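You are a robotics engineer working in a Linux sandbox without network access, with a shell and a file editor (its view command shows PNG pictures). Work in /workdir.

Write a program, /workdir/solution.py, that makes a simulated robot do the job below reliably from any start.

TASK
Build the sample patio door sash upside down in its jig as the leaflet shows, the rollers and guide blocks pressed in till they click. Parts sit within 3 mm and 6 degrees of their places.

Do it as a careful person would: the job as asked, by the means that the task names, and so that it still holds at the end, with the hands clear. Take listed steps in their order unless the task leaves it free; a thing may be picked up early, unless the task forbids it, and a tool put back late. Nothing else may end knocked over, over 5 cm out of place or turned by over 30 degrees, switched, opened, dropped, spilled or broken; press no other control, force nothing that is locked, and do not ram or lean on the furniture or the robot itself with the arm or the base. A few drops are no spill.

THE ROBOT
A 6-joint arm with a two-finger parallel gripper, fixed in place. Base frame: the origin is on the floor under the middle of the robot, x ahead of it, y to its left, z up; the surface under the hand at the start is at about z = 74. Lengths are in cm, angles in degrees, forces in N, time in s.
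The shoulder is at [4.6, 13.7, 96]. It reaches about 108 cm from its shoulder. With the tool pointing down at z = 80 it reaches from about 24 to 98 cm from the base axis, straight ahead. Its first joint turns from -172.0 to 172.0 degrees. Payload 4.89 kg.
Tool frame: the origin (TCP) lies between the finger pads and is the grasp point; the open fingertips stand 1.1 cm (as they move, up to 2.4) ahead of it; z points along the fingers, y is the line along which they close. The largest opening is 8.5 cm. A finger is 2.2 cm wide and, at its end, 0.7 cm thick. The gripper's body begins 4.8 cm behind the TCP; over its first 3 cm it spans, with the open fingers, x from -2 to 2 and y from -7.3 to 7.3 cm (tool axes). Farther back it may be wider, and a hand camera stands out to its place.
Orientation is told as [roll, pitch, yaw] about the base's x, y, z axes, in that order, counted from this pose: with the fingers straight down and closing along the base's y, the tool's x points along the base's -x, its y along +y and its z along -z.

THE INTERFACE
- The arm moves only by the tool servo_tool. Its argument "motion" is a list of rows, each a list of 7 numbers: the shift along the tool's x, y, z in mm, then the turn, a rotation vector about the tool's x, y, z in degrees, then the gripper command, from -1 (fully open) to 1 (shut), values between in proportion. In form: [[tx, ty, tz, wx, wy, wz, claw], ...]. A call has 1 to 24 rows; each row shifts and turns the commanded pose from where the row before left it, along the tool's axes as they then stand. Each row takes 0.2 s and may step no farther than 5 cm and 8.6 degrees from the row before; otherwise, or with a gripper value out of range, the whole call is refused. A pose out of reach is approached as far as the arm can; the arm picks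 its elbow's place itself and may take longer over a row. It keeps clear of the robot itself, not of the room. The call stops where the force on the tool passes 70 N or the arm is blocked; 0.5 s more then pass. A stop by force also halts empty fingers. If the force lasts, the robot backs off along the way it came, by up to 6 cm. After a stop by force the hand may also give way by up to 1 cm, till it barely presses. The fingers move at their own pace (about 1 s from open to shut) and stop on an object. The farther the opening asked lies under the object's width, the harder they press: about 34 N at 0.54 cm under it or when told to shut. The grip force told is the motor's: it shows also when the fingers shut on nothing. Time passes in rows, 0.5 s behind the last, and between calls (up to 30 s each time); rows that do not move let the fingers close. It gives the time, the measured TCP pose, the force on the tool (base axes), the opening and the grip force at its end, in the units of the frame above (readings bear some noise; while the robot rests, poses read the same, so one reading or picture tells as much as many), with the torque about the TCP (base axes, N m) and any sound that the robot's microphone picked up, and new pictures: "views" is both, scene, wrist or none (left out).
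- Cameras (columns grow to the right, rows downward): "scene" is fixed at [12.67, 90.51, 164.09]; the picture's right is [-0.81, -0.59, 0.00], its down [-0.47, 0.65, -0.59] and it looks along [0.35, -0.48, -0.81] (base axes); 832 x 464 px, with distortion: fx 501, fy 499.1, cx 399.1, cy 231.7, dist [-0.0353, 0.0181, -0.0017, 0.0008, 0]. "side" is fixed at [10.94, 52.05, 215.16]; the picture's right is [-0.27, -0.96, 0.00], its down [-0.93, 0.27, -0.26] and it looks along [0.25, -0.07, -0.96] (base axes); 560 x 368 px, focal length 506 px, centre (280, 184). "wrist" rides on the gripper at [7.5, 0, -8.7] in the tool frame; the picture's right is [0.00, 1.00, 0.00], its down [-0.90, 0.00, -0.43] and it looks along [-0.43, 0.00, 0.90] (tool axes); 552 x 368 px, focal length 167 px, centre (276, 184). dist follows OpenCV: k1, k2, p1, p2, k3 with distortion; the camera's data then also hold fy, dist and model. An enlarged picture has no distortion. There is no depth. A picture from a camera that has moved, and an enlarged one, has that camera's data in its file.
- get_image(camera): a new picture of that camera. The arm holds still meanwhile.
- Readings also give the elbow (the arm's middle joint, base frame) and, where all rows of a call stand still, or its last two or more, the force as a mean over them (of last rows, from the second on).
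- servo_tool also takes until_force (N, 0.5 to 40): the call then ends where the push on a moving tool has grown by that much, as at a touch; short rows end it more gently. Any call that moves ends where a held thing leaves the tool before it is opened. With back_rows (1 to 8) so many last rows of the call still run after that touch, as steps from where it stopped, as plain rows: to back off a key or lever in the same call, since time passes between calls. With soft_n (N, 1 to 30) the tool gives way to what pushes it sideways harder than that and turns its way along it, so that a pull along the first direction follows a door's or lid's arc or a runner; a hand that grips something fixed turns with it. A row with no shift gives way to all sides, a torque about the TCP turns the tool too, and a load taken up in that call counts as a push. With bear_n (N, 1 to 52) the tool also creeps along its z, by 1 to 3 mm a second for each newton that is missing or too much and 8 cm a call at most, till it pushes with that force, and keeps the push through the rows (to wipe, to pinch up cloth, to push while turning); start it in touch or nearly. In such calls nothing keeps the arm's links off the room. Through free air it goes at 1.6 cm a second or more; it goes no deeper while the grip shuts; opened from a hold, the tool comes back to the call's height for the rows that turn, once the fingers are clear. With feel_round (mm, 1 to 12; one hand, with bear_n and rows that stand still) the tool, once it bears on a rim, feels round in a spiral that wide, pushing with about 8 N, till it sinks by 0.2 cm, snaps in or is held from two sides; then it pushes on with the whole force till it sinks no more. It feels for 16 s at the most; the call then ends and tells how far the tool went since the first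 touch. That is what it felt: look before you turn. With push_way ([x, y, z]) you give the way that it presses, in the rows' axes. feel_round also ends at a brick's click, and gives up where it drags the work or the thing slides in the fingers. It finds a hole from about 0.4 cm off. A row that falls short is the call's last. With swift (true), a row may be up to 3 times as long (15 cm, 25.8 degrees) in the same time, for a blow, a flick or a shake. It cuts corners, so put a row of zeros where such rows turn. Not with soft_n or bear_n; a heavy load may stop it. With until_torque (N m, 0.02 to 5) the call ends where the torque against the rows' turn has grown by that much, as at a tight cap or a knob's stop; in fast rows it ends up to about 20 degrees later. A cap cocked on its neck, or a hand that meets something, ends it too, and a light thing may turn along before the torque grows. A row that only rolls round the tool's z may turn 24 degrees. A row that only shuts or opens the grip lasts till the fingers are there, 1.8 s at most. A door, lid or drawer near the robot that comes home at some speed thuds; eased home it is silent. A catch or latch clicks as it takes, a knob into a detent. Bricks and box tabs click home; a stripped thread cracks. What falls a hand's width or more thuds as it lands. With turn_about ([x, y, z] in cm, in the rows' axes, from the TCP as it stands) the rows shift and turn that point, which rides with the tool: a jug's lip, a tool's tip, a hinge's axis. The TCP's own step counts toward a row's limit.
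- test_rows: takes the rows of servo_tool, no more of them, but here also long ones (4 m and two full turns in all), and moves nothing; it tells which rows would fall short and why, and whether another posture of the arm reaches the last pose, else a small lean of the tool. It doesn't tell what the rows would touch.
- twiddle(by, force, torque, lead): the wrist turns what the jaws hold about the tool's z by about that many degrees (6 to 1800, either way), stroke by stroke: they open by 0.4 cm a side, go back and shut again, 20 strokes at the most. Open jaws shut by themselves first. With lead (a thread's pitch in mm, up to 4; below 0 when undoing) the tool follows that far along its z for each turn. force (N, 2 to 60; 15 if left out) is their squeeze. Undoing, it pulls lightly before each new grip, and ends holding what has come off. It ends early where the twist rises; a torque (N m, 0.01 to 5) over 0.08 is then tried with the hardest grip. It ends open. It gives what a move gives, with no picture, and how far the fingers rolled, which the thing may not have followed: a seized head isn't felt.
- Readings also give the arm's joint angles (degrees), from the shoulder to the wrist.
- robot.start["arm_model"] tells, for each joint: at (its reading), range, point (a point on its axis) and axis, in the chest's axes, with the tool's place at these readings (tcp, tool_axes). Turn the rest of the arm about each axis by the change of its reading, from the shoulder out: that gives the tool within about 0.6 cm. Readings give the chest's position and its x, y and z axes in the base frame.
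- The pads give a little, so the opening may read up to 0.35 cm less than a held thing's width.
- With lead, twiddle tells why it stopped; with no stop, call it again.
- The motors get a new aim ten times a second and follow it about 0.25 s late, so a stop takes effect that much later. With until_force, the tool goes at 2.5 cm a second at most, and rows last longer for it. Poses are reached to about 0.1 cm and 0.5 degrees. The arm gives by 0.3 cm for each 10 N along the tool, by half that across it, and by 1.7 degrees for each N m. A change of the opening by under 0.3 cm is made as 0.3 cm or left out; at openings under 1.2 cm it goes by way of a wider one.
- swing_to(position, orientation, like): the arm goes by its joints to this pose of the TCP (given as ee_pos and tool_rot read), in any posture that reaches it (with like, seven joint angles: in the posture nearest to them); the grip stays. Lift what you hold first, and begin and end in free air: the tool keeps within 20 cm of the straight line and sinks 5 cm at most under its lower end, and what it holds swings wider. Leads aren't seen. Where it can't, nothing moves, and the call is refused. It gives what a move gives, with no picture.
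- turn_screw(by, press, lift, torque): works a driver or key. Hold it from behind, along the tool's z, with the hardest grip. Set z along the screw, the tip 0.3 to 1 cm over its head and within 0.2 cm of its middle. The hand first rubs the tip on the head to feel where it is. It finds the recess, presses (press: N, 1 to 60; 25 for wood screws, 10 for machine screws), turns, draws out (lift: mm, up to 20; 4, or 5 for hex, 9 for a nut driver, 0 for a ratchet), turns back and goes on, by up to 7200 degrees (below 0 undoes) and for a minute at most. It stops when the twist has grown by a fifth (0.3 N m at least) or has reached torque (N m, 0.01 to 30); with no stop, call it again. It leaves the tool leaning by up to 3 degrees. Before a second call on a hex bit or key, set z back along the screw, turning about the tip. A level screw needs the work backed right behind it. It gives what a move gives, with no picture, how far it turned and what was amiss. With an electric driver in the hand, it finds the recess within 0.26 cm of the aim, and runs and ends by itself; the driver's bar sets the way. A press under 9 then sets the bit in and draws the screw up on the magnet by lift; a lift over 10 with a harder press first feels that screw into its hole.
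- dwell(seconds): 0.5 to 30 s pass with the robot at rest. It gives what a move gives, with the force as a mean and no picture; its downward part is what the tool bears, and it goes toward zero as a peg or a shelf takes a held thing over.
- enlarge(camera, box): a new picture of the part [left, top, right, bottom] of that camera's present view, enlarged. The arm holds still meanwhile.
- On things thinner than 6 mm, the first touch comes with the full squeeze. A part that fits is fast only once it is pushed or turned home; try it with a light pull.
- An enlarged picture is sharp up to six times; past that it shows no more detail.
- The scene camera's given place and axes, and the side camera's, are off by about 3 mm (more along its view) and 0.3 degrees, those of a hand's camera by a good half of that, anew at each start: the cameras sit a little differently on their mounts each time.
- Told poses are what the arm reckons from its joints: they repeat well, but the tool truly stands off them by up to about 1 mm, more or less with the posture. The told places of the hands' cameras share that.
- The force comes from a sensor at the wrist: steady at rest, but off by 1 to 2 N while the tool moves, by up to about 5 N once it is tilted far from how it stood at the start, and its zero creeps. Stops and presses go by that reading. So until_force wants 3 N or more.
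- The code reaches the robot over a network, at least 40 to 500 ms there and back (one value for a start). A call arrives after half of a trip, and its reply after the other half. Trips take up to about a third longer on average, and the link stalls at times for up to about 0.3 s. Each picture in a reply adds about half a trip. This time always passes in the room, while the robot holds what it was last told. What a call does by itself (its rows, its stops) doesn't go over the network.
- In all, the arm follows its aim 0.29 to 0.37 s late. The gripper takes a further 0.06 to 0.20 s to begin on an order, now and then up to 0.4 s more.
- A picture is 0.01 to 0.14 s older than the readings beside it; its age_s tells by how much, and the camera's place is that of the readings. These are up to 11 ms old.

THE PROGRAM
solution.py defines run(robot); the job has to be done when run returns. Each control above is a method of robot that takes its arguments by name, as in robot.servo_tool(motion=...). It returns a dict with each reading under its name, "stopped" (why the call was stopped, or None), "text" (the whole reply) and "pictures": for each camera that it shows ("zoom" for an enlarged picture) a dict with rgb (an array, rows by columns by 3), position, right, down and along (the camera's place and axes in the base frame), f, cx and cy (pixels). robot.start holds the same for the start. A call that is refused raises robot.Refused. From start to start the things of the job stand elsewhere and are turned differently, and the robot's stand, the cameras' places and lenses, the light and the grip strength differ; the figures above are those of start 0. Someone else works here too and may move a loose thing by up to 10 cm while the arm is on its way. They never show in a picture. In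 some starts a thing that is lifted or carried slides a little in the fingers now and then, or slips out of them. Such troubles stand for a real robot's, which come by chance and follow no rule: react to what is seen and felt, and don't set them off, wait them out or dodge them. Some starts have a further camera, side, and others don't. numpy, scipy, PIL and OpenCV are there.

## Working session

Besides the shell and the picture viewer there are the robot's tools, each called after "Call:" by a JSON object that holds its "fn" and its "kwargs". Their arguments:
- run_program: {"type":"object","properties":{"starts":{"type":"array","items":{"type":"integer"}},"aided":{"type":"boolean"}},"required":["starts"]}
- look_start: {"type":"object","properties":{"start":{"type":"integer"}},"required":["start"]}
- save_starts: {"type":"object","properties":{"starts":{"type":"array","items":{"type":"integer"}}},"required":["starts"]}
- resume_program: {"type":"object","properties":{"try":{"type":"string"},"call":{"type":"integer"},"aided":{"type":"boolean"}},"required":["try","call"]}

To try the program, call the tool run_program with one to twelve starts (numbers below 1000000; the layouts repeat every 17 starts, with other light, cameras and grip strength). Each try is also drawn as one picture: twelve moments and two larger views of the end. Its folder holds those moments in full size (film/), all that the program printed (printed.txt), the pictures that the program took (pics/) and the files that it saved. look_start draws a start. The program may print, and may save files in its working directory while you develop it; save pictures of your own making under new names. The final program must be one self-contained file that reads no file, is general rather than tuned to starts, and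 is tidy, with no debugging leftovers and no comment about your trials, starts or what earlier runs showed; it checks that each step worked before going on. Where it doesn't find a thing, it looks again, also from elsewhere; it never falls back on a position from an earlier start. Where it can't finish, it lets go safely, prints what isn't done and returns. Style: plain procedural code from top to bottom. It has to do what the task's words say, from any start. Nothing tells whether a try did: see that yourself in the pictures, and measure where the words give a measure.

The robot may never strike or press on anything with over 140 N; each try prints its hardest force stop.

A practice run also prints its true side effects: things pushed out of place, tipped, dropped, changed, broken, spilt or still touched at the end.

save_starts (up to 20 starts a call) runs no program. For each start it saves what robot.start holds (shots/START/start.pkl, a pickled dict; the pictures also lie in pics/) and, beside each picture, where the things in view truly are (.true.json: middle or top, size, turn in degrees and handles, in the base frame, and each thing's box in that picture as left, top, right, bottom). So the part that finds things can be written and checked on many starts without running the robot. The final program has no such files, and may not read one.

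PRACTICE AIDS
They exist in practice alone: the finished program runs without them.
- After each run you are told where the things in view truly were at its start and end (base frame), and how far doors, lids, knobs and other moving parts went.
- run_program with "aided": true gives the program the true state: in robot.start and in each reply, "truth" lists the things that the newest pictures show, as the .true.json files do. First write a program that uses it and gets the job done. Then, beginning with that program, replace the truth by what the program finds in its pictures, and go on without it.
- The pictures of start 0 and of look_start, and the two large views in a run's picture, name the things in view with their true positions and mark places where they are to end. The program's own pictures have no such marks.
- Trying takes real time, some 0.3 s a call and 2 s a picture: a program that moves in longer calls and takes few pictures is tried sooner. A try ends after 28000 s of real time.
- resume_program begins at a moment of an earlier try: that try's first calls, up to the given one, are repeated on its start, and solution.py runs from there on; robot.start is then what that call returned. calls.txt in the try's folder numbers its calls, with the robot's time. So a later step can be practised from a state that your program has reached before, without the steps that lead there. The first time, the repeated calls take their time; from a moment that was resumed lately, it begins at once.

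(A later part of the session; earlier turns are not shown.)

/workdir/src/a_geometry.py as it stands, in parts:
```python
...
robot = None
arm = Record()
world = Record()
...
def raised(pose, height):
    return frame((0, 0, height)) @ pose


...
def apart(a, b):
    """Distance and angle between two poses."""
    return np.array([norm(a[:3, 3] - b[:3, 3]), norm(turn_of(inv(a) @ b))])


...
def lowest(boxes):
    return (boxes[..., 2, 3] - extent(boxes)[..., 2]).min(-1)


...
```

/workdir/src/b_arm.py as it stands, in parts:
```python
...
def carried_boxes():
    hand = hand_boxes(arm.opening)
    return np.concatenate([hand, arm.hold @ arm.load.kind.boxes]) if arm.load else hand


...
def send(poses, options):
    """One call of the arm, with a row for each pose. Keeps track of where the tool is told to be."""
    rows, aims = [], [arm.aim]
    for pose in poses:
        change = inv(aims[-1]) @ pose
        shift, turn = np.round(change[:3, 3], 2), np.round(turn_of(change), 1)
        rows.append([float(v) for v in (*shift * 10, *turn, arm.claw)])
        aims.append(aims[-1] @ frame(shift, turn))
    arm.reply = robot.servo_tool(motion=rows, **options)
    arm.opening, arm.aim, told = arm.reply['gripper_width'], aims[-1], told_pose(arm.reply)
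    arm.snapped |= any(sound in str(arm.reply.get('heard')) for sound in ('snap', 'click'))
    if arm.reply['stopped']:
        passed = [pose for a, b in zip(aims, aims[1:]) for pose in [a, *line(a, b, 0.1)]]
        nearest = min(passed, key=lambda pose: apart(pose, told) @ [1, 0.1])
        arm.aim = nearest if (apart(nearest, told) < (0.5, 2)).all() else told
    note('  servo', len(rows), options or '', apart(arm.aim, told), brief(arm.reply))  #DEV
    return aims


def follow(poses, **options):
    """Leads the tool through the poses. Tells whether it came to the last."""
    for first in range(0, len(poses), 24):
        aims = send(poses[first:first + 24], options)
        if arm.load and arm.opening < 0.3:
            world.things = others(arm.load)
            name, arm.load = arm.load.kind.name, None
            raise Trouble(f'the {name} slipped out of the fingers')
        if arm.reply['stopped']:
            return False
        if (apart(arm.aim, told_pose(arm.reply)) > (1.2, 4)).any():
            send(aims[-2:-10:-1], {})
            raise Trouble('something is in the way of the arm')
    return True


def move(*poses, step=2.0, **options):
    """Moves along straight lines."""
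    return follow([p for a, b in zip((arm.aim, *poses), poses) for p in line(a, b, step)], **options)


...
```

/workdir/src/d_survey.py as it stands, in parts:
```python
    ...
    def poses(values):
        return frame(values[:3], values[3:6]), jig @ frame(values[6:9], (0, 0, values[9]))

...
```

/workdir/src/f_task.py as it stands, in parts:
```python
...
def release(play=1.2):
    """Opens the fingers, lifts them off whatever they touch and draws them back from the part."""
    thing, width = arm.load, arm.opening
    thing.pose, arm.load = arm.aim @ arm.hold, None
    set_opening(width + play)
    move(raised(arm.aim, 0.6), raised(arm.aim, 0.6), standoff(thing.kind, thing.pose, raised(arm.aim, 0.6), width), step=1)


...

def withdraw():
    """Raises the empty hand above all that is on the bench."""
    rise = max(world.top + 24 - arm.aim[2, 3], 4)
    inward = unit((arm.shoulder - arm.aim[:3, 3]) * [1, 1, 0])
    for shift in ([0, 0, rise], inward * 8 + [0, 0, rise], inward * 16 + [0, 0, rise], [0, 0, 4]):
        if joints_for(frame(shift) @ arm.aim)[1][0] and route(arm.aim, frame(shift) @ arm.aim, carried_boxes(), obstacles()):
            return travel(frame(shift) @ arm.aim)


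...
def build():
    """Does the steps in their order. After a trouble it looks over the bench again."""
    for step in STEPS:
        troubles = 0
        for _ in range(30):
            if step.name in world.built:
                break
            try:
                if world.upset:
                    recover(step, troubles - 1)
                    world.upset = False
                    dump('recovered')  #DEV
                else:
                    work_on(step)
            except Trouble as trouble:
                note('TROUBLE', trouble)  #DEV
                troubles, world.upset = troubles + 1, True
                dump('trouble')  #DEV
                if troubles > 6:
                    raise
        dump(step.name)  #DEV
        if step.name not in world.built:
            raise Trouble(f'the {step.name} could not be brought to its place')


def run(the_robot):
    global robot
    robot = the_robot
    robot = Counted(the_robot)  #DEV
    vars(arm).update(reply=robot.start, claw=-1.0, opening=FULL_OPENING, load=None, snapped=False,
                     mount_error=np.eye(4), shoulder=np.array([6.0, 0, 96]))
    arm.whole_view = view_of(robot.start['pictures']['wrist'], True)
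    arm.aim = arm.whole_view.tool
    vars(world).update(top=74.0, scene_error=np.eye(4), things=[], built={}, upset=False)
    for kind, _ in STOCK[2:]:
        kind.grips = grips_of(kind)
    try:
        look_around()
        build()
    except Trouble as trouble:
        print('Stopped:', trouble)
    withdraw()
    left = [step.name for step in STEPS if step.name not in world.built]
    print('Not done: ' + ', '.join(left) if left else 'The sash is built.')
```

```bash
cd /workdir && cat dev/hooks.py dev/lib.py dev/ev.sh dev/rep.sh dev/build.py dev/t3.py dev/t6.py; ls runs | tail -20; ls shots
```

```text
import time as _time, warnings; warnings.filterwarnings("ignore", "Gimbal")
np.set_printoptions(precision=2, suppress=True, linewidth=200)
_log = Record(f=None, t0=_time.process_time())
def note(*a):
    if _log.f is None: _log.f = open('o.txt', 'w', buffering=1)
    print('[%.0f]' % (_time.process_time() - _log.t0), *[('%.2f' % v if isinstance(v, float) else v) for v in a], file=_log.f)
def brief(r):
    ex = [l for l in r['text'].split('\n') if l.split(':')[0] not in ('time','ee_pos','tool_rot','ft_force','torque','gripper_width','gripper_force','joint angles','elbow','chest position','chest axes','mean force',"joints allow a turn about the tool's z of") and not l.startswith('stopped')]
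    return 't%s %s %s F%s w%s %s %s' % (r['time'], r['ee_pos'], r['tool_rot'], r['ft_force'], r['gripper_width'], (r['stopped'] or '')[:90], ' '.join(ex) + (' KEYS %s' % [(k, r[k]) for k in r if k not in ('text','pictures','truth') and 'snap' in str(r[k])] if 'snap' in r['text'] else ''))
def show(T):
    return '%s %s' % (np.round(T[:3, 3], 2), np.round(Rotation.from_matrix(T[:3, :3]).as_euler('xyz', degrees=True), 1))
def keep(name, obj):
    import pickle; pickle.dump(obj, open(name + '.pkl', 'wb'))
_TN={'head rail':'head rail','corner peg':'corner peg','stile':'sash stile','pane':'acrylic pane','roller rail':'roller rail','dust seal':'dust seal','roller':'sash roller','guide block':'guide block','pane holder':'pane holder'}
def versus(thing, pose):
    c = [t for t in (getattr(world, 'truth', None) or []) if t['name'] == _TN.get(thing.kind.name)]
    if not c: return ''
    t = min(c, key=lambda t: norm(t['centre'] - pose[:3, 3]))
    return 'ERR %s yaw %.1f/%s tilt %.1f/%s' % (np.round(pose[:3, 3] - t['centre'], 2), np.degrees(np.arctan2(pose[1, 0], pose[0, 0])), t['yaw'], np.degrees(np.arccos(min(1, abs(pose[2, 2])))), t['tilt'])
class Counted:
    def __init__(s, r, n=0): s.r = r; s.n = n; s.start = r.start; s.Refused = r.Refused
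    def __getattr__(s, k):
        f = getattr(s.r, k)
        def g(**a):
            s.n += 1; out = f(**a)
            if isinstance(out, dict) and out.get('truth'): world.truth = out['truth']
            return out
        return g
def _kinds(): return {k.name: k for k in (HEAD_RAIL, ROLLER_RAIL, PEG, STILE, PANE, ROLLER, GUIDE, SEAL, JIG, HOLDER, LEAFLET)}
def dump(tag):
    import pickle
    K = {id(k): n for n, k in _kinds().items()}; K.update({id(s): i for i, s in enumerate(STEPS)})
    class P(pickle.Pickler):
        def persistent_id(s, o):
            if isinstance(o, Record) and id(o) in K: return K[id(o)]
            if isinstance(o, np.ndarray) and o.size > 50000: return 'none'
    P(open('s_%03d.pkl' % robot.n, 'wb')).dump((vars(arm), vars(world), robot.n)); note('DUMP', robot.n, tag)
def restore(path):
    import pickle
    class U(pickle.Unpickler):
        def persistent_load(s, n): return None if n == 'none' else STEPS[n] if isinstance(n, int) else _kinds()[n]
    a, w, n = U(open(path, 'rb')).load(); vars(arm).update(a); vars(world).update(w)
    for kind, _ in STOCK[2:]: kind.grips = grips_of(kind)
    return n
def off(t):
    c = [u for u in (getattr(world, 'truth', None) or []) if u['name'] == _TN.get(t.kind.name)]
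    return c and t.kind is not HOLDER and 0.4 < min(norm(u['centre'] - t.pose[:3, 3]) for u in c) < 6
def resume(the_robot, path):
    global robot
    robot = Counted(the_robot, restore(path))
import sys,glob,pickle,json,os
sys.path.insert(0,'/workdir/dev')
for _f in sorted(glob.glob('/workdir/src/*.py'))+['/workdir/dev/hooks.py']: exec(compile(open(_f).read(),_f,'exec'))
def note(*a): print(*[('%.2f' % v if isinstance(v, float) else v) for v in a])
from mont import mont
arm.opening=8.52; arm.mount_error=np.eye(4); world.scene_error=np.eye(4); arm.shoulder=np.array([6,0,96.]); arm.load=None; world.top=74.
def load(f,on_hand=True,opening=8.52):
    p=json.load(open(f.replace('.png','.json'))); p['rgb']=cv2.imread(f)[...,::-1]; v=view_of(p,on_hand); v.opening=opening; return v
def start(s): return pickle.load(open(f'/workdir/shots/{s}/start.pkl','rb'))
def truth(s): return json.load(open(f'/workdir/shots/{s%17}/pics/000_scene.true.json'))['things']
def bgr(i): return np.ascontiguousarray(np.nan_to_num(i).clip(0,255).astype('u1')[...,::-1])
def zooms(d): return [load(f) for f in sorted(glob.glob(d+'/pics/*zoom.png')) if abs(json.load(open(f.replace('.png','.json')))['position'][2]-74)<62]
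def drawbox(im,v,B,col=(0,0,255),k=1):
    C=np.array(list(itertools.product((-1,1),repeat=3)),float); uv=(project(v,apply(B,C))+.5)*k-.5
    for i in range(8):
        for j in range(i):
            if np.abs(C[i]-C[j]).sum()==2: cv2.line(im,tuple((uv[i]*16).astype(int)),tuple((uv[j]*16).astype(int)),col,1,cv2.LINE_AA,4)
def draw(v,items,k=2,crop=None,gain=1):
    im=cv2.resize(bgr(255*(v.image/255)**(1/gain)),None,fx=k,fy=k,interpolation=cv2.INTER_CUBIC); P=[]
    for s,T in items:
        m=edge_profiles(v,camera_of(v),s,T,.1,[])
        if not m: continue
        for p,a in zip(m.pixels,m.across):
            t=a[::-1]*[1,-1]*1.2; P.append(p)
            cv2.line(im,*[tuple(np.round(((q+.5)*k-.5)*16).astype(int)) for q in (p-t,p+t)],(0,0,255),1,cv2.LINE_AA,4)
    if crop and P:
        lo=np.maximum((np.min(P,0)-crop)*k,0).astype(int); hi=((np.max(P,0)+crop)*k).astype(int); im=im[lo[1]:hi[1],lo[0]:hi[0]]
    return im
world.things=[]
STARTS=(17,1,2,3,5,6,9,11,12,13,32)
NAMES={'head rail':HEAD_RAIL,'corner peg':PEG,'sash stile':STILE,'acrylic pane':PANE,'roller rail':ROLLER_RAIL,'dust seal':SEAL,'sash roller':ROLLER,'guide block':GUIDE}
def true_things(s):
    out=[]
    for t in truth(s):
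        if t['name'] in NAMES:
            k=NAMES[t['name']]; out.append(Record(kind=k,built=False,pose=frame(t['centre'],(0,0,t['yaw']))@(turned(x=90) if k is ROLLER else turned())))
    return out
KINDS={k.name:k for k in (HEAD_RAIL,ROLLER_RAIL,PEG,STILE,PANE,ROLLER,GUIDE,SEAL,JIG,HOLDER,LEAFLET)}
def load_world(s):
    w=pickle.load(open(glob.glob(f'/workdir/runs/01[67]_start{s}/w.pkl')[0],'rb'))
    world.things=[Record(kind=KINDS[n],pose=p,shifts=0,built=n=='jig',quality=q,merit=m) for n,p,q,m in w['things']]
    world.bench=w['bench']; world.top=w['top']; arm.mount_error=w['mount']; arm.aim=w['aim']; arm.load=None; arm.opening=8.52
    world.jig=[t for t in world.things if t.kind is JIG][0]; world.jig.place=np.eye(4); world.built={'jig':world.jig}
    world.keep_out=keep_out_around(world.bench)
def fake_build(step,thing=None):
    thing=thing or [t for t in world.things if t.kind is step.kind and not t.built][0]
    thing.pose=goal_of(step); thing.place=step.place; thing.built=True; world.built[step.name]=thing
def all_grips():
    for kind,_ in STOCK[2:]: kind.grips=grips_of(kind)
#!/bin/bash
# events of a run, from the first trouble on
for d in "$@"; do echo "== $d"; grep -nE 'STEP|TROUBLE|survey|stopped' $d/o.txt | grep -v 'changed by as much' | sed -e 's/  */ /g' -e 's/\[[0-9]*\] //' | awk '/STEP/{if(!t){last=$0;next}} /TROUBLE|stopped/{if(!t&&last)print last; t=3} /STEP/{t--} {print}' | cut -c1-${W:-170} | head -${N:-24}; done
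#!/bin/bash
# usage: rep.sh pattern runs...
p="$1"; shift
for d in "$@"; do echo "== $d"; grep -E "$p" $d/o.txt | cut -c1-${W:-200}; done
import sys,glob,re
final='--final' in sys.argv; args=[a for a in sys.argv[1:] if not a.startswith('--')]
out='solution.py'
for a in sys.argv:
    if a.startswith('--out='): out=a[6:]
src=''.join(open(f).read() for f in sorted(glob.glob('/workdir/src/*.py')))
if final: src=''.join(l for l in src.splitlines(True) if not l.rstrip().endswith('#DEV'))
else: src+=open('/workdir/dev/hooks.py').read()+''.join('\n\n'+open(a).read() for a in args)
open('/workdir/'+out,'w').write(src); compile(src,out,'exec'); print(out,len(src.splitlines()),'lines')
exec(open('/workdir/dev/lib.py').read())
_note=note
def note(*a):
    if a[0]=='calibration' or VERB: _note(*a)
VERB='-v' in sys.argv
for s in [int(a) for a in sys.argv[1:] if a!='-v']:
    load_world(s); bench=world.bench; world.things=[]; arm.mount_error=np.eye(4); world.top=74.; bench[2,3]=74
    V=zooms(glob.glob(f'/workdir/runs/01[67]_start{s}')[0]); S=V[:-4]
    for v in S: v.colours=colour_maps(v)
    find_leaflet(S); search([JIG],S); world.jig=world.things[-1]; world.jig.built=True
    calibrate(V); world.top=world.jig.pose[2,3]; bench[2,3]=world.top
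    search_all(S); world.truth=[dict(t,centre=np.array(t['centre'])) for t in truth(s)]
    bad=[(k.name,'missing') for k,_ in STOCK if missing(k)]
    for t in world.things:
        c=[u for u in world.truth if u['name']==_TN.get(t.kind.name)]
        if not c or t.kind is HOLDER: continue
        u=min(c,key=lambda u:norm(u['centre']-t.pose[:3,3])); e=norm(u['centre']-t.pose[:3,3]); dy=(np.degrees(np.arctan2(t.pose[1,0],t.pose[0,0]))-u['yaw'])
        per=90 if t.kind in (PEG,GUIDE) else 360 if t.kind is STILE else 180
        dy=(dy+per/2)%per-per/2; up=t.pose[2,2]
        if e>.3 or abs(dy)>4 or (t.kind in (GUIDE,SEAL,HEAD_RAIL,ROLLER_RAIL) and up<.9) or t.quality<.6: bad.append('%s e%.2f yaw%.0f up%.1f q%.2f'%(t.kind.name,e,dy,up,t.quality))
    print(s,show(world.jig.pose),bad,flush=True)
exec(open('/workdir/dev/lib.py').read())
import time
all_grips()
lean=lambda T:round(np.degrees(np.arccos(np.clip(-T[2,2],-1,1))))
for s in map(int,sys.argv[2:]):
    load_world(s); out=[]
    for st in STEPS[:int(sys.argv[1])]: fake_build(st)
    for st in STEPS[int(sys.argv[1]):]:
      for k in range(5):
        t0=time.time()
        try: p=(st.name=='first stile' and plan_for_room()) or plan_for(st)
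        except Trouble: out.append(st.name+' NO PLAN'); fake_build(st); break
        t=p.thing
        if p.cost>6 and not (st.kind is ROLLER and p.cost<14.5) or not p.goal.final: out.append(' '.join(map(str,[st.name,'' if t.kind is st.kind else t.kind.name,'%.1f'%p.cost,'L',lean(t.pose@p.tool),lean(p.goal.pose@p.tool),'w',p.width,'' if p.goal.final else 'REST skew %d'%p.skew,'%.0fs'%(time.time()-t0)])))
        t.pose=p.goal.pose; arm.aim=raised(t.pose@p.tool,6)
        if p.goal.final: fake_build(st,t); break
    print(s,' | '.join(out),flush=True)
018_start1
018_start15
019_start15
019_start16
019_start5
019_start7
020_start1
021_start1
022_start1
023_start3
023_start4
024_start3
024_start4
025_start0
026_start20
026_start21
026_start22
026_start23
027_start20
027_start21
0
1
10
11
12
13
14
15
16
2
3
4
5
6
7
8
9
```

View /workdir/start0/pics/000_scene.png

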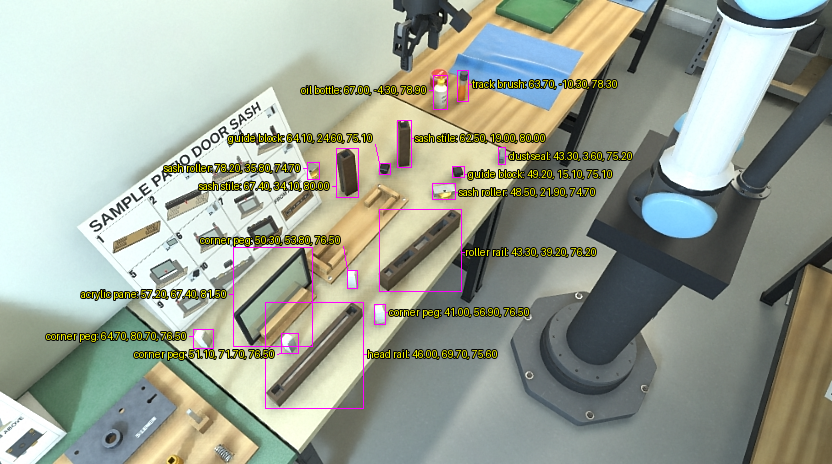

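```bash
cd /workdir && W=230 N=60 dev/ev.sh runs/027_start20; grep -n -B8 -A3 'left the tool' runs/027_start20/o.txt | cut -c1-260 | tail -45
```

```text
== runs/027_start20
315:STEP second roller roller 13.24 pick [80.51 12.23 76.47] [180. 0. -22.4] place [71.82 38.03 95.67] [-0.1 90. 0. ] 5.00 0.00 True
325:servo 24 [0.06 0.1 ] t554.1 [81.0, 18.82, 101.55] [-28.6, 14.4, 105.8] F[0.9, 0.1, -3.5] w0.68 stopped in row 24: the held thing left the tool; the commanded pose is now the measured on heard: thud
326:TROUBLE the arm was stopped on its way
329:TROUBLE the roller slipped out of the fingers
344:survey: missing [] []
346:STEP second roller roller 13.24 pick [87.99 19.24 76.47] [180. -0. 44.7] place [71.82 38.03 95.67] [-0.1 90. 0. ] 5.00 0.00 True
356:servo 24 [0.08 0.16] t609.6 [80.23, 17.48, 103.89] [-0.1, 0.0, -135.7] F[0.2, 0.2, -0.5] w2.16 stopped in row 11: the held thing left the tool; the commanded pose is now the measured on heard: thud
357:TROUBLE the arm was stopped on its way
360:TROUBLE the roller slipped out of the fingers
376:survey: missing [] []
378:STEP second roller roller 15.89 pick [81.68 17.89 76.47] [180. 0. 47.5] place [71.82 38.03 95.67] [-0.1 90. 0. ] 5.00 0.00 True
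416:STEP first guide block guide block 4.77 pick [59.95 15.88 77.38] [-180. 0. -91.1] place [73.65 22.64 97.18] [180. 0. -89.9] 2.20 0.00 True
451:STEP second guide block guide block 7.45 pick [67. 21.52 77.4 ] [ 180. 30. -169.9] place [73.61 41.37 97.2 ] [180. 30. -89.9] 2.20 0.00 True
315:STEP second roller roller 13.24 pick [80.51 12.23 76.47] [180. 0. -22.4] place [71.82 38.03 95.67] [-0.1 90. 0. ] 5.00 0.00 True
461:servo 24 [0.09 0.58] t788.8 [64.29, 25.66, 100.82] [-0.1, -30.2, 10.2] F[1.8, 0.5, -3.5] w0.0 stopped in row 9: the held thing left the tool; the commanded pose is now the measured one heard: thud
462:TROUBLE the guide block slipped out of the fingers
477:survey: missing [] []
479:STEP second guide block dust seal 5.86 pick [91.78 24.22 77.84] [180. 15. -88.] place [85. 3.44 77.84] [-180. 15. -90.] 1.14 0 False
500:STEP second guide block dust seal 3.21 pick [85.01 3.87 77.61] [-180. 0. -90.] place [71. 4. 77.61] [-180. 0. -120.] 1.14 0 False
521:TROUBLE there is no way to take the second guide block
536:survey: missing [] []
538:TROUBLE there is no way to take the second guide block
551:survey: missing [] []
553:TROUBLE there is no way to take the second guide block
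566:survey: missing [] []
568:TROUBLE there is no way to take the second guide block
580:survey: missing [] []
582:TROUBLE there is no way to take the second guide block
594:survey: missing [] []
596:TROUBLE there is no way to take the second guide block
317-[55]   servo 14  [0.08 0.23] t533.0 [80.79, 12.3, 90.93] [0.0, -0.1, 157.3] F[0.1, -0.2, 0.2] w7.0  
318-[55]   servo 4 {'until_force': 12} [0.11 0.32] t538.3 [80.45, 12.31, 80.53] [0.0, 0.0, 157.2] F[0.1, 0.4, 0.0] w7.0  
319-[55]   servo 3  [0.12 0.23] t539.7 [80.45, 12.31, 80.55] [-0.1, 0.0, 157.3] F[0.0, -0.1, -0.3] w7.0  
320-[55] look roller [81.01 12.01 74.67] [-90.    0.   67.4] [79. 24. -4.] 0.82 152 shift [0.05 0.13] ERR [ 0.01 -0.09 -0.03] yaw 67.4/-113.0 tilt 90.0/90
321-[55]   servo 3  [0.09 0.11] t541.6 [80.44, 12.32, 80.44] [-0.1, 0.0, 157.5] F[0.3, -0.2, -0.2] w7.0  
322-[55]   servo 8 {'until_force': 8} [0.09 0.11] t544.1 [80.49, 12.31, 76.43] [-0.1, 0.0, 157.5] F[-0.5, 0.1, -0.2] w7.0  
323-[55]   servo 1  [0.09 0.11] t546.1 [80.48, 12.3, 76.41] [-0.1, 0.0, 157.5] F[-0.4, 0.0, 0.1] w4.99  
324-[55]   servo 2  [0.09 0.11] t547.3 [80.47, 12.31, 77.92] [-0.1, 0.0, 157.5] F[-0.1, 0.1, -1.3] w4.99  
325:[56]   servo 24  [0.06 0.1 ] t554.1 [81.0, 18.82, 101.55] [-28.6, 14.4, 105.8] F[0.9, 0.1, -3.5] w0.68 stopped in row 24: the held thing left the tool; the commanded pose is now the measured on heard: thud
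326-[56] TROUBLE the arm was stopped on its way
327-[56] DUMP 254 trouble
328-[56]   servo 4  [0.1  0.19] t556.0 [78.95, 12.19, 92.02] [-18.3, 8.9, 101.5] F[1.1, -0.1, -2.5] w0.0  
--
348-[60]   servo 22  [0.05 0.18] t591.2 [85.1, 13.56, 90.43] [0.1, 0.1, -135.4] F[0.1, 0.6, -0.1] w7.03  
349-[60]   servo 4 {'until_force': 12} [0.07 0.15] t596.9 [87.98, 19.29, 80.41] [0.1, 0.1, -135.3] F[0.2, 0.1, -0.4] w7.03  
350-[60]   servo 3  [0.05 0.18] t598.4 [87.98, 19.28, 80.43] [0.1, 0.1, -135.4] F[-0.1, -0.1, 0.0] w7.03  
351-[60] look roller [88.37 19.66 74.67] [-90.    0.  134.4] [ 78.  30. -19.] 0.80 154 shift [0.06 0.35] ERR [-0.03 -0.14 -0.03] yaw 134.4/135.0 tilt 90.0/90
352-[60]   servo 3  [0.08 0.18] t600.2 [87.93, 19.32, 80.46] [0.2, 0.1, -135.7] F[0.2, 0.0, -0.1] w7.03  
353-[60]   servo 8 {'until_force': 8} [0.1  0.18] t602.7 [87.96, 19.33, 76.48] [0.2, 0.1, -135.7] F[-0.1, 0.0, -0.3] w7.03  
354-[60]   servo 1  [0.12 0.18] t604.9 [87.96, 19.34, 76.51] [0.2, 0.1, -135.7] F[-0.2, 0.2, 0.3] w4.99  
355-[60]   servo 2  [0.11 0.18] t606.1 [87.97, 19.33, 78.02] [0.2, 0.1, -135.7] F[0.0, -0.1, -1.4] w4.99  
356:[61]   servo 24  [0.08 0.16] t609.6 [80.23, 17.48, 103.89] [-0.1, 0.0, -135.7] F[0.2, 0.2, -0.5] w2.16 stopped in row 11: the held thing left the tool; the commanded pose is now the measured on heard: thud
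357-[61] TROUBLE the arm was stopped on its way
358-[61] DUMP 282 trouble
359-[61]   servo 21  [0.08 0.52] t614.8 [78.43, 9.37, 89.91] [-0.1, 0.4, -22.6] F[-0.1, 0.4, -0.1] w0.0  
--
453-[71]   servo 17  [0.1  0.21] t772.0 [66.11, 21.34, 91.95] [-0.2, -30.1, 10.1] F[1.9, 0.7, -3.0] w4.15  
454-[71]   servo 4 {'until_force': 12} [0.12 0.21] t777.5 [65.05, 21.27, 80.8] [-0.2, -30.1, 10.1] F[1.5, 0.3, -3.1] w4.15  
455-[71]   servo 3  [0.15 0.33] t779.0 [65.05, 21.28, 80.76] [0.2, -29.8, 9.8] F[1.6, 0.3, -3.1] w4.15  
456-[71] look guide block [68.13 21.73 75.07] [ 0.   0.  10.1] [30.  1.  2. -3.  3.  1.] 0.63 92 shift [0.09 0.02] ERR [ 0.13 -0.07 -0.03] yaw 10.1/-170.0 tilt 0.0/0
457-[71]   servo 3  [0.08 0.21] t780.8 [65.16, 21.26, 80.89] [-0.1, -30.2, 10.2] F[1.2, 0.5, -3.5] w4.15  
458-[71]   servo 8 {'until_force': 8} [0.1  0.21] t783.2 [67.14, 21.63, 77.43] [-0.1, -30.2, 10.2] F[1.0, 0.5, -3.1] w4.15  
459-[71]   servo 1  [0.08 0.21] t784.9 [67.12, 21.62, 77.42] [-0.1, -30.2, 10.2] F[0.6, 0.4, -3.1] w2.21  
460-[71]   servo 2  [0.08 0.21] t786.1 [67.14, 21.61, 78.91] [-0.1, -30.2, 10.2] F[1.7, 0.4, -3.5] w2.21  
461:[71]   servo 24  [0.09 0.58] t788.8 [64.29, 25.66, 100.82] [-0.1, -30.2, 10.2] F[1.8, 0.5, -3.5] w0.0 stopped in row 9: the held thing left the tool; the commanded pose is now the measured one heard: thud
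462-[71] TROUBLE the guide block slipped out of the fingers
463-[71] DUMP 367 trouble
464-[71]   servo 2  [0.07 0.58] t790.1 [64.26, 25.58, 104.86] [-0.1, -30.2, 10.2] F[1.8, 0.9, -3.6] w0.0  heard: thud
```

```bash
cd /workdir && ls runs/027_start20 | head -50; ls runs/027_start20/pics | wc -l; cat runs/027_start20/printed.txt | tail; du -sh runs; df -h . | tail -1; nproc
```

```text
calls.txt
film
film.png
o.txt
pics
printed.txt
s_045.pkl
s_065.pkl
s_086.pkl
s_110.pkl
s_133.pkl
s_154.pkl
s_174.pkl
s_195.pkl
s_215.pkl
s_244.pkl
s_254.pkl
s_255.pkl
s_272.pkl
s_282.pkl
s_283.pkl
s_300.pkl
s_330.pkl
s_357.pkl
s_367.pkl
s_384.pkl
s_422.pkl
s_439.pkl
s_456.pkl
s_473.pkl
s_490.pkl
s_507.pkl
solution.py
260
Stopped: there is no way to take the second guide block
Not done: second guide block, dust seal
872M	runs
/dev/vda        252G  2.3G   79G   3% /
2
```

```bash
cd /workdir && python3 - <<'E'
import re
p='src/b_arm.py'; s=open(p).read()
s=s.replace("""        aims = send(poses[first:first + 24], options)
        if arm.load and arm.opening < 0.3:
""","""        aims = send(poses[first:first + 24], options)
        stopped = arm.reply['stopped']
        if arm.load and 'left the tool' in str(stopped):
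            send([arm.aim] * 5, {})
        if arm.load and arm.opening < 0.3:
""").replace("""        if arm.reply['stopped']:
            return False
        if (apart(arm.aim""","""        if stopped:
            return False
        if (apart(arm.aim""")
open(p,'w').write(s)
p='src/f_task.py'; s=open(p).read()
s=s.replace("""def run(the_robot):""","""def stand_down():
    \"\"\"Lets go of what is held, on the bench if that can be done, and takes the hand away.\"\"\"
    for action in (lay_aside, lower_and_release, withdraw):
        try:
            if arm.load or action is withdraw:
                action()
        except (Trouble, robot.Refused) as trouble:
            print('While clearing away:', trouble)


def run(the_robot):""").replace("""    except Trouble as trouble:
        print('Stopped:', trouble)
    withdraw()
""","""    except (Trouble, robot.Refused) as trouble:
        print('Stopped:', trouble)
    stand_down()
""").replace("""def withdraw():""","""def lower_and_release():
    move(raised(arm.aim, world.top - lowest(arm.aim @ carried_boxes())), step=0.5, until_force=4)
    release()


def withdraw():""")
open(p,'w').write(s)
E
python3 dev/build.py; grep -h 'slipped out' runs/*/o.txt | sed 's/\[[0-9]*\] //' | sort | uniq -c; grep -l 'left the tool' runs/*/o.txt
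```

```text
solution.py 1644 lines
      1 TROUBLE the corner peg slipped out of the fingers
      1 TROUBLE the guide block slipped out of the fingers
      1 TROUBLE the head rail slipped out of the fingers
      1 TROUBLE the roller rail slipped out of the fingers
      3 TROUBLE the roller slipped out of the fingers
runs/020_start1/o.txt
runs/021_start1/o.txt
runs/023_start4/o.txt
runs/026_start20/o.txt
runs/027_start20/o.txt
```

Call:
{"fn": "run_program", "kwargs": {"starts": [34,39,42,45,47,49], "aided": true}}

```text
start 34: the program ran to its end; ended at 937 s after 509 calls; force stops 0; side effects: none; picture: runs/028_start34/film.png
truly, at the start (base frame, cm): head rail middle [46.0, 69.7, 75.6], turned -92.0 degrees; corner peg middle [51.1, 71.7, 76.5], turned 2.0 degrees; corner peg middle [50.3, 53.8, 76.5], turned 32.0 degrees; corner peg middle [41.0, 56.9, 76.5], turned -129.0 degrees; corner peg middle [64.7, 80.7, 76.5], turned 114.0 degrees; sash stile middle [62.5, 19.0, 80.0], turned -43.0 degrees; sash stile middle [67.4, 34.1, 80.0], turned 73.0 degrees; acrylic pane middle [57.2, 67.4, 81.5], turned -90.0 degrees; roller rail middle [43.3, 39.2, 76.2], turned -97.0 degrees; dust seal middle [43.3, 3.6, 75.2], turned -63.0 degrees; sash roller middle [48.5, 21.9, 74.7], turned -135.0 degrees; guide block middle [64.1, 24.6, 75.1], turned 112.0 degrees; sash roller middle [78.2, 35.8, 74.7], turned -90.0 degrees; guide block middle [49.2, 15.1, 75.1], turned 136.0 degrees
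truly, at the end (base frame, cm): head rail middle [58.5, 42.4, 76.4], turned 90.0 degrees; corner peg middle [58.5, 52.4, 77.9], turned 90.0 degrees; corner peg middle [58.4, 32.5, 77.9], turned 90.0 degrees; corner peg middle [58.4, 32.5, 89.9], turned 180.0 degrees; corner peg middle [58.5, 52.3, 89.9], turned 0.0 degrees; sash stile middle [58.5, 52.3, 84.0], turned -90.0 degrees; sash stile middle [58.4, 32.5, 84.0], turned 90.0 degrees; acrylic pane middle [58.5, 42.5, 83.9], turned -90.0 degrees; roller rail middle [58.5, 42.5, 92.2], turned -90.0 degrees; dust seal middle [43.3, 3.6, 75.2], turned -63.0 degrees; sash roller middle [69.5, 27.2, 75.8], turned 44.0 degrees; guide block middle [64.1, 24.6, 75.1], turned 112.0 degrees; sash roller middle [58.5, 37.0, 93.9], turned -90.0 degrees; guide block middle [49.2, 15.1, 75.1], turned 136.0 degrees; leaflet middle [76.4, 61.9, 88.7], turned -90.0 degrees; pane holder middle [57.4, 67.4, 75.5], turned -90.0 degrees
Stopped: no roller was found
Not done: second roller, first guide block, second guide block, dust seal

start 39: the program ran to its end; ended at 760 s after 356 calls; force stops 0; side effects: ss plug0 is still touched; picture: runs/028_start39/film.png
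truly, at the start (base frame, cm): head rail middle [61.8, 73.2, 75.6], turned -101.0 degrees; corner peg middle [55.5, 82.4, 76.5], turned 109.0 degrees; corner peg middle [81.6, 46.6, 76.5], turned -62.0 degrees; corner peg middle [65.9, 47.6, 76.5], turned 75.0 degrees; corner peg middle [69.5, 73.8, 76.5], turned 47.0 degrees; sash stile middle [89.2, 27.3, 80.0], turned 130.0 degrees; sash stile middle [77.2, 28.9, 80.0], turned 128.0 degrees; acrylic pane middle [78.9, 72.7, 81.5], turned -115.0 degrees; roller rail middle [60.5, 44.8, 76.2], turned -96.0 degrees; dust seal middle [81.8, 39.4, 75.2], turned -156.0 degrees; sash roller middle [68.0, 13.0, 74.7], turned 34.0 degrees; guide block middle [66.2, 21.9, 75.1], turned -43.0 degrees; sash roller middle [59.2, 26.3, 74.7], turned 113.0 degrees; guide block middle [73.8, 20.9, 75.1], turned 26.0 degrees; track brush middle [78.7, -5.3, 78.3], turned -90.0 degrees; oil bottle middle [82.0, 0.7, 78.9], turned -90.0 degrees
truly, at the end (base frame, cm): head rail middle [73.5, 47.6, 76.4], turned -90.0 degrees; corner peg middle [74.2, 57.9, 89.9], turned 89.0 degrees; corner peg middle [73.5, 37.7, 77.9], turned -91.0 degrees; corner peg middle [73.6, 57.5, 77.9], turned 0.0 degrees; corner peg middle [73.9, 38.0, 90.0], turned 89.0 degrees; sash stile middle [73.9, 57.8, 84.0], turned -90.0 degrees; sash stile middle [73.7, 37.8, 84.1], turned 89.0 degrees; acrylic pane middle [73.8, 47.7, 83.9], turned -90.0 degrees; roller rail middle [74.2, 48.0, 92.5], turned -91.0 degrees; dust seal middle [81.8, 39.4, 75.2], turned -156.0 degrees; sash roller middle [74.2, 42.6, 94.3], turned 89.0 degrees; guide block middle [74.5, 58.0, 94.3], turned -91.0 degrees; sash roller middle [74.4, 53.6, 94.0], turned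 88.0 degrees; guide block middle [74.1, 38.2, 94.9], turned 1.0 degrees; leaflet middle [93.1, 66.9, 88.7], turned -89.0 degrees; pane holder middle [79.1, 72.6, 75.5], turned -115.0 degrees
Stopped: something is in the way of the arm
While clearing away: something is in the way of the arm
Not done: second guide block, dust seal

start 42: the program ran to its end; ended at 774 s after 384 calls; force stops 0; side effects: none; picture: runs/028_start42/film.png
truly, at the start (base frame, cm): head rail middle [64.2, 58.8, 75.6], turned -91.0 degrees; corner peg middle [68.6, 72.0, 76.5], turned -116.0 degrees; corner peg middle [56.0, 59.4, 76.5], turned -29.0 degrees; corner peg middle [81.2, 48.8, 76.5], turned -17.0 degrees; corner peg middle [77.3, 73.8, 76.5], turned 136.0 degrees; sash stile middle [86.1, 25.0, 80.0], turned 151.0 degrees; sash stile middle [74.9, 9.8, 80.0], turned -147.0 degrees; acrylic pane middle [75.8, 62.3, 81.5], turned -99.0 degrees; roller rail middle [62.5, 34.3, 76.2], turned -103.0 degrees; dust seal middle [57.9, 19.3, 75.2], turned -143.0 degrees; sash roller middle [84.7, 3.1, 74.7], turned 137.0 degrees; guide block middle [87.4, 13.0, 75.1], turned 103.0 degrees; sash roller middle [80.6, 17.7, 74.7], turned 109.0 degrees; guide block middle [57.0, 13.6, 75.1], turned -40.0 degrees; track brush middle [78.7, -15.3, 78.3], turned -90.0 degrees; oil bottle middle [82.0, -9.3, 78.9], turned -90.0 degrees
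truly, at the end (base frame, cm): head rail middle [73.5, 37.6, 76.4], turned -90.0 degrees; corner peg middle [73.6, 27.6, 89.9], turned -90.0 degrees; corner peg middle [73.5, 47.5, 77.9], turned -90.0 degrees; corner peg middle [73.5, 27.7, 77.9], turned -1.0 degrees; corner peg middle [73.5, 47.5, 89.9], turned 90.0 degrees; sash stile middle [73.5, 47.5, 84.0], turned -90.0 degrees; sash stile middle [73.6, 27.6, 84.0], turned 89.0 degrees; acrylic pane middle [73.6, 37.6, 83.9], turned -90.0 degrees; roller rail middle [73.6, 37.6, 92.2], turned -90.0 degrees; dust seal middle [73.6, 37.5, 94.4], turned -90.0 degrees; sash roller middle [73.6, 43.1, 93.9], turned 90.0 degrees; guide block middle [73.6, 27.7, 94.3], turned 91.0 degrees; sash roller middle [73.6, 32.1, 93.9], turned 90.0 degrees; guide block middle [73.6, 47.5, 94.3], turned 1.0 degrees; leaflet middle [92.0, 58.7, 88.7], turned -91.0 degrees; pane holder middle [76.1, 62.3, 75.5], turned -99.0 degrees
The sash is built.

start 45: the program ran to its end; ended at 965 s after 476 calls; force stops 0; side effects: none; picture: runs/028_start45/film.png
truly, at the start (base frame, cm): head rail middle [54.1, 70.6, 75.6], turned -91.0 degrees; corner peg middle [66.6, 79.9, 76.5], turned 123.0 degrees; corner peg middle [77.2, 55.6, 76.5], turned 80.0 degrees; corner peg middle [49.4, 59.4, 76.5], turned -90.0 degrees; corner peg middle [71.9, 81.1, 76.5], turned 69.0 degrees; sash stile middle [61.6, 7.3, 80.0], turned 117.0 degrees; sash stile middle [90.8, 34.0, 80.0], turned 66.0 degrees; acrylic pane middle [63.6, 68.2, 81.5], turned -122.0 degrees; roller rail middle [55.7, 44.8, 76.2], turned -106.0 degrees; dust seal middle [56.2, 11.2, 75.2], turned 8.0 degrees; sash roller middle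 [70.9, 21.4, 74.7], turned -61.0 degrees; guide block middle [62.1, 20.4, 75.1], turned -2.0 degrees; sash roller middle [81.0, 37.1, 74.7], turned 100.0 degrees; guide block middle [72.8, 15.4, 75.1], turned -70.0 degrees; oil bottle middle [77.0, -4.3, 78.9], turned -90.0 degrees
truly, at the end (base frame, cm): head rail middle [68.5, 42.5, 76.4], turned -90.0 degrees; corner peg middle [68.5, 32.6, 89.9], turned 0.0 degrees; corner peg middle [68.6, 32.6, 77.9], turned 90.0 degrees; corner peg middle [68.5, 52.4, 77.9], turned -90.0 degrees; corner peg middle [68.5, 52.4, 89.9], turned 180.0 degrees; sash stile middle [68.5, 32.6, 84.0], turned 90.0 degrees; sash stile middle [68.5, 52.4, 84.0], turned -90.0 degrees; acrylic pane middle [68.5, 42.6, 83.9], turned -90.0 degrees; roller rail middle [68.5, 42.5, 92.2], turned -90.0 degrees; dust seal middle [68.5, 42.5, 94.4], turned 90.0 degrees; sash roller middle [68.5, 37.0, 93.9], turned 90.0 degrees; guide block middle [68.5, 52.4, 94.3], turned 1.0 degrees; sash roller middle [68.5, 48.0, 93.9], turned 90.0 degrees; guide block middle [68.5, 32.6, 94.3], turned -90.0 degrees; leaflet middle [87.7, 63.4, 88.7], turned -90.0 degrees; pane holder middle [63.8, 68.0, 75.5], turned -122.0 degrees
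The sash is built.

start 47: the program ran to its end; ended at 834 s after 450 calls; force stops 0; side effects: none; picture: runs/028_start47/film.png
truly, at the start (base frame, cm): head rail middle [54.6, 71.9, 75.6], turned -90.0 degrees; corner peg middle [63.5, 65.4, 76.5], turned 13.0 degrees; corner peg middle [67.0, 70.2, 76.5], turned -156.0 degrees; corner peg middle [59.4, 77.8, 76.5], turned 119.0 degrees; corner peg middle [68.7, 65.5, 76.5], turned -152.0 degrees; sash stile middle [80.0, 16.6, 80.0], turned -86.0 degrees; sash stile middle [74.7, 51.5, 80.0], turned -105.0 degrees; acrylic pane middle [73.3, 79.5, 81.5], turned -89.0 degrees; roller rail middle [55.8, 41.4, 76.2], turned -98.0 degrees; dust seal middle [61.1, 24.2, 75.2], turned -98.0 degrees; sash roller middle [58.2, 16.7, 74.7], turned -174.0 degrees; guide block middle [72.2, 25.7, 75.1], turned 126.0 degrees; sash roller middle [86.5, 38.6, 74.7], turned 110.0 degrees; guide block middle [66.1, 30.4, 75.1], turned -156.0 degrees; track brush middle [73.7, -5.3, 78.3], turned -90.0 degrees; oil bottle middle [77.0, 0.7, 78.9], turned -90.0 degrees
truly, at the end (base frame, cm): head rail middle [68.5, 47.5, 76.4], turned -90.0 degrees; corner peg middle [68.5, 57.4, 77.9], turned 0.0 degrees; corner peg middle [68.5, 37.7, 89.9], turned 90.0 degrees; corner peg middle [68.5, 57.4, 89.9], turned 90.0 degrees; corner peg middle [68.5, 37.6, 77.9], turned 180.0 degrees; sash stile middle [68.5, 57.4, 84.0], turned -90.0 degrees; sash stile middle [68.5, 37.6, 84.0], turned 90.0 degrees; acrylic pane middle [68.5, 47.5, 83.9], turned -90.0 degrees; roller rail middle [68.5, 47.5, 92.2], turned -90.0 degrees; dust seal middle [68.6, 47.6, 94.4], turned -90.0 degrees; sash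 roller middle [68.5, 42.0, 93.9], turned 90.0 degrees; guide block middle [68.5, 37.6, 94.3], turned -180.0 degrees; sash roller middle [68.5, 53.0, 93.9], turned 90.0 degrees; guide block middle [68.5, 57.4, 94.3], turned 180.0 degrees; leaflet middle [86.1, 67.5, 88.7], turned -92.0 degrees; pane holder middle [73.6, 79.5, 75.5], turned -88.0 degrees
The sash is built.

start 49: the program ran to its end; ended at 489 s after 232 calls; force stops 0; side effects: none; picture: runs/028_start49/film.png
truly, at the start (base frame, cm): head rail middle [64.6, 53.3, 75.6], turned -86.0 degrees; corner peg middle [67.5, 36.8, 76.5], turned -174.0 degrees; corner peg middle [70.7, 62.5, 76.5], turned 157.0 degrees; corner peg middle [72.9, 71.9, 76.5], turned 4.0 degrees; corner peg middle [69.8, 44.6, 76.5], turned 144.0 degrees; sash stile middle [98.7, 2.3, 80.0], turned -154.0 degrees; sash stile middle [69.1, 28.3, 80.0], turned -130.0 degrees; acrylic pane middle [83.1, 61.0, 81.5], turned -98.0 degrees; roller rail middle [63.6, 24.1, 76.2], turned -91.0 degrees; dust seal middle [90.9, 28.3, 75.2], turned -1.0 degrees; sash roller middle [69.1, 9.2, 74.7], turned -102.0 degrees; guide block middle [68.8, -0.1, 75.1], turned -17.0 degrees; sash roller middle [91.7, 8.4, 74.7], turned -79.0 degrees; guide block middle [71.2, 16.5, 75.1], turned -34.0 degrees; track brush middle [83.7, -20.3, 78.3], turned -90.0 degrees; oil bottle middle [87.0, -14.3, 78.9], turned -90.0 degrees
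truly, at the end (base frame, cm): head rail middle [78.5, 32.5, 76.4], turned -90.0 degrees; corner peg middle [67.5, 36.8, 76.5], turned -174.0 degrees; corner peg middle [78.6, 42.4, 77.9], turned 179.0 degrees; corner peg middle [72.9, 71.9, 76.5], turned 4.0 degrees; corner peg middle [78.5, 22.6, 77.9], turned 90.0 degrees; sash stile middle [78.6, 42.4, 84.0], turned -91.0 degrees; sash stile middle [78.4, 22.6, 84.0], turned 90.0 degrees; acrylic pane middle [78.4, 31.9, 86.7], turned -175.0 degrees; roller rail middle [63.6, 24.1, 76.2], turned -91.0 degrees; dust seal middle [90.9, 28.3, 75.2], turned -1.0 degrees; sash roller middle [69.1, 9.2, 74.7], turned -102.0 degrees; guide block middle [68.8, -0.1, 75.1], turned -17.0 degrees; sash roller middle [91.7, 8.4, 74.7], turned -79.0 degrees; guide block middle [71.2, 16.5, 75.1], turned -34.0 degrees; leaflet middle [97.9, 52.5, 88.7], turned -90.0 degrees
Stopped: there is no place to put the pane down
While clearing away: there is no place to put the pane down
Not done: pane, first upper peg, second upper peg, roller rail, first roller, second roller, first guide block, second guide block, dust seal
```

```bash
cd /workdir && W=200 N=22 dev/ev.sh runs/028_start34 runs/028_start39 runs/028_start49
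```

```text
== runs/028_start34
35:STEP head rail head rail 4.26 pick [45.85 69.76 78.26] [-180. 0. -92.2] place [58.37 42.53 79.06] [180. 0. -90.] 2.60 0.00 True
45:servo 20 [0.07 0.18] t71.8 [45.82, 66.44, 91.47] [0.1, -0.1, 87.8] F[-1.4, 0.5, -0.8] w0.0 stopped in row 5: the held thing left the tool; the commanded pose is now the measured one 
47:TROUBLE the head rail slipped out of the fingers
61:survey: missing ['corner peg'] [('head rail', 'ERR [-0.14 -0.61 -0.04] yaw 88.3/-92.0 tilt 90.0/90')]
63:STEP head rail head rail 19.01 pick [41.93 66.97 77.04] [-180. 30. -91.7] place [43.23 62. 86.49] [180. -60. 0.] 3.20 0.00 False
86:STEP head rail head rail 6.71 pick [44.82 60.39 86.06] [-180. 60. -90.2] place [58.37 43.13 78. ] [180. -30. -90.] 2.60 0.00 True
117:STEP first lower peg corner peg 3.04 pick [50.22 53.83 79.65] [180. 0. -57.2] place [58.38 32.63 81.05] [180. 0. -0.1] 1.60 0.00 True
173:STEP first stile roller 18.43 pick [77.28 35.11 76.4 ] [ 180. 15. -136.3] place [44.72 58.97 76.4 ] [-180. 15. -105.] 5.50 45 False
184:servo 16 [0.11 0.44] t324.2 [73.53, 33.0, 90.5] [0.0, -14.8, 43.7] F[-0.4, 0.2, -1.0] w0.55 stopped in row 4: the held thing left the tool; the commanded pose is now the measured one 
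186:TROUBLE the roller slipped out of the fingers
202:survey: missing [] []
204:STEP first stile stile 1.04 pick [67.27 34.11 84.56] [180. 0. 74.2] place [58.32 32.58 88.56] [180. 0. 89.9] 2.60 0.00 True
230:STEP second stile stile 1.16 pick [62.4 18.99 84.56] [180. 0. 137.5] place [58.34 52.39 88.56] [-180. 0. 89.9] 2.60 0.00 True
256:STEP pane pane 1.00 pick [56.85 67.44 87.82] [177.4 -0. 90. ] place [58.34 42.45 90.23] [180. 0. 89.7] 0.60 0.00 True
364:STEP first roller roller 13.14 pick [47.95 22.38 76.47] [180. -0. -44.5] place [56.57 36.96 95.66] [ 0.3 90. 0. ] 5.00 0.00 True
375:servo 23 [0.08 0.48] t614.6 [64.35, 33.69, 102.48] [-50.8, -13.2, 78.8] F[-2.0, -0.6, -1.0] w1.11 stopped in row 7: the held thing left the tool; the commanded pose is now the measured one heard: 
377:TROUBLE the roller slipped out of the fingers
392:survey: missing ['roller'] []
397:STEP first roller roller 13.87 pick [73.34 32.59 77.71] [-180. 0. -165.9] place [44.4 32. 77.71] [180. 0. 180.] 1.40 0.00 False
419:STEP first roller roller 8.46 pick [42.06 31.96 77.54] [180. -60. 1.1] place [58.37 35.88 97.52] [180. 30. -90.3] 0.84 0.00 True
456:TROUBLE no roller was found
472:survey: missing ['roller'] []
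== runs/028_start39
404:STEP second guide block guide block 4.23 pick [66.64 21.52 77.62] [180. -15. 137.5] place [73.6 56.97 97.42] [180. -15. 90.1] 2.20 0.00 True
439:TROUBLE something is in the way of the arm
443:TROUBLE something is in the way of the arm
447:TROUBLE something is in the way of the arm
451:TROUBLE something is in the way of the arm
455:TROUBLE something is in the way of the arm
459:TROUBLE something is in the way of the arm
463:TROUBLE something is in the way of the arm
== runs/028_start49
169:STEP pane pane 3.28 pick [82.83 60.54 87.69] [176.9 -29.9 83.3] place [78.65 31.99 90.1 ] [180. -30. 90.] 0.60 0.00 True
321:TROUBLE the pane would not go in
323:TROUBLE there is no place to put the pane down
325:TROUBLE there is no place to put the pane down
327:TROUBLE there is no place to put the pane down
329:TROUBLE there is no place to put the pane down
331:TROUBLE there is no place to put the pane down
333:TROUBLE there is no place to put the pane down
```

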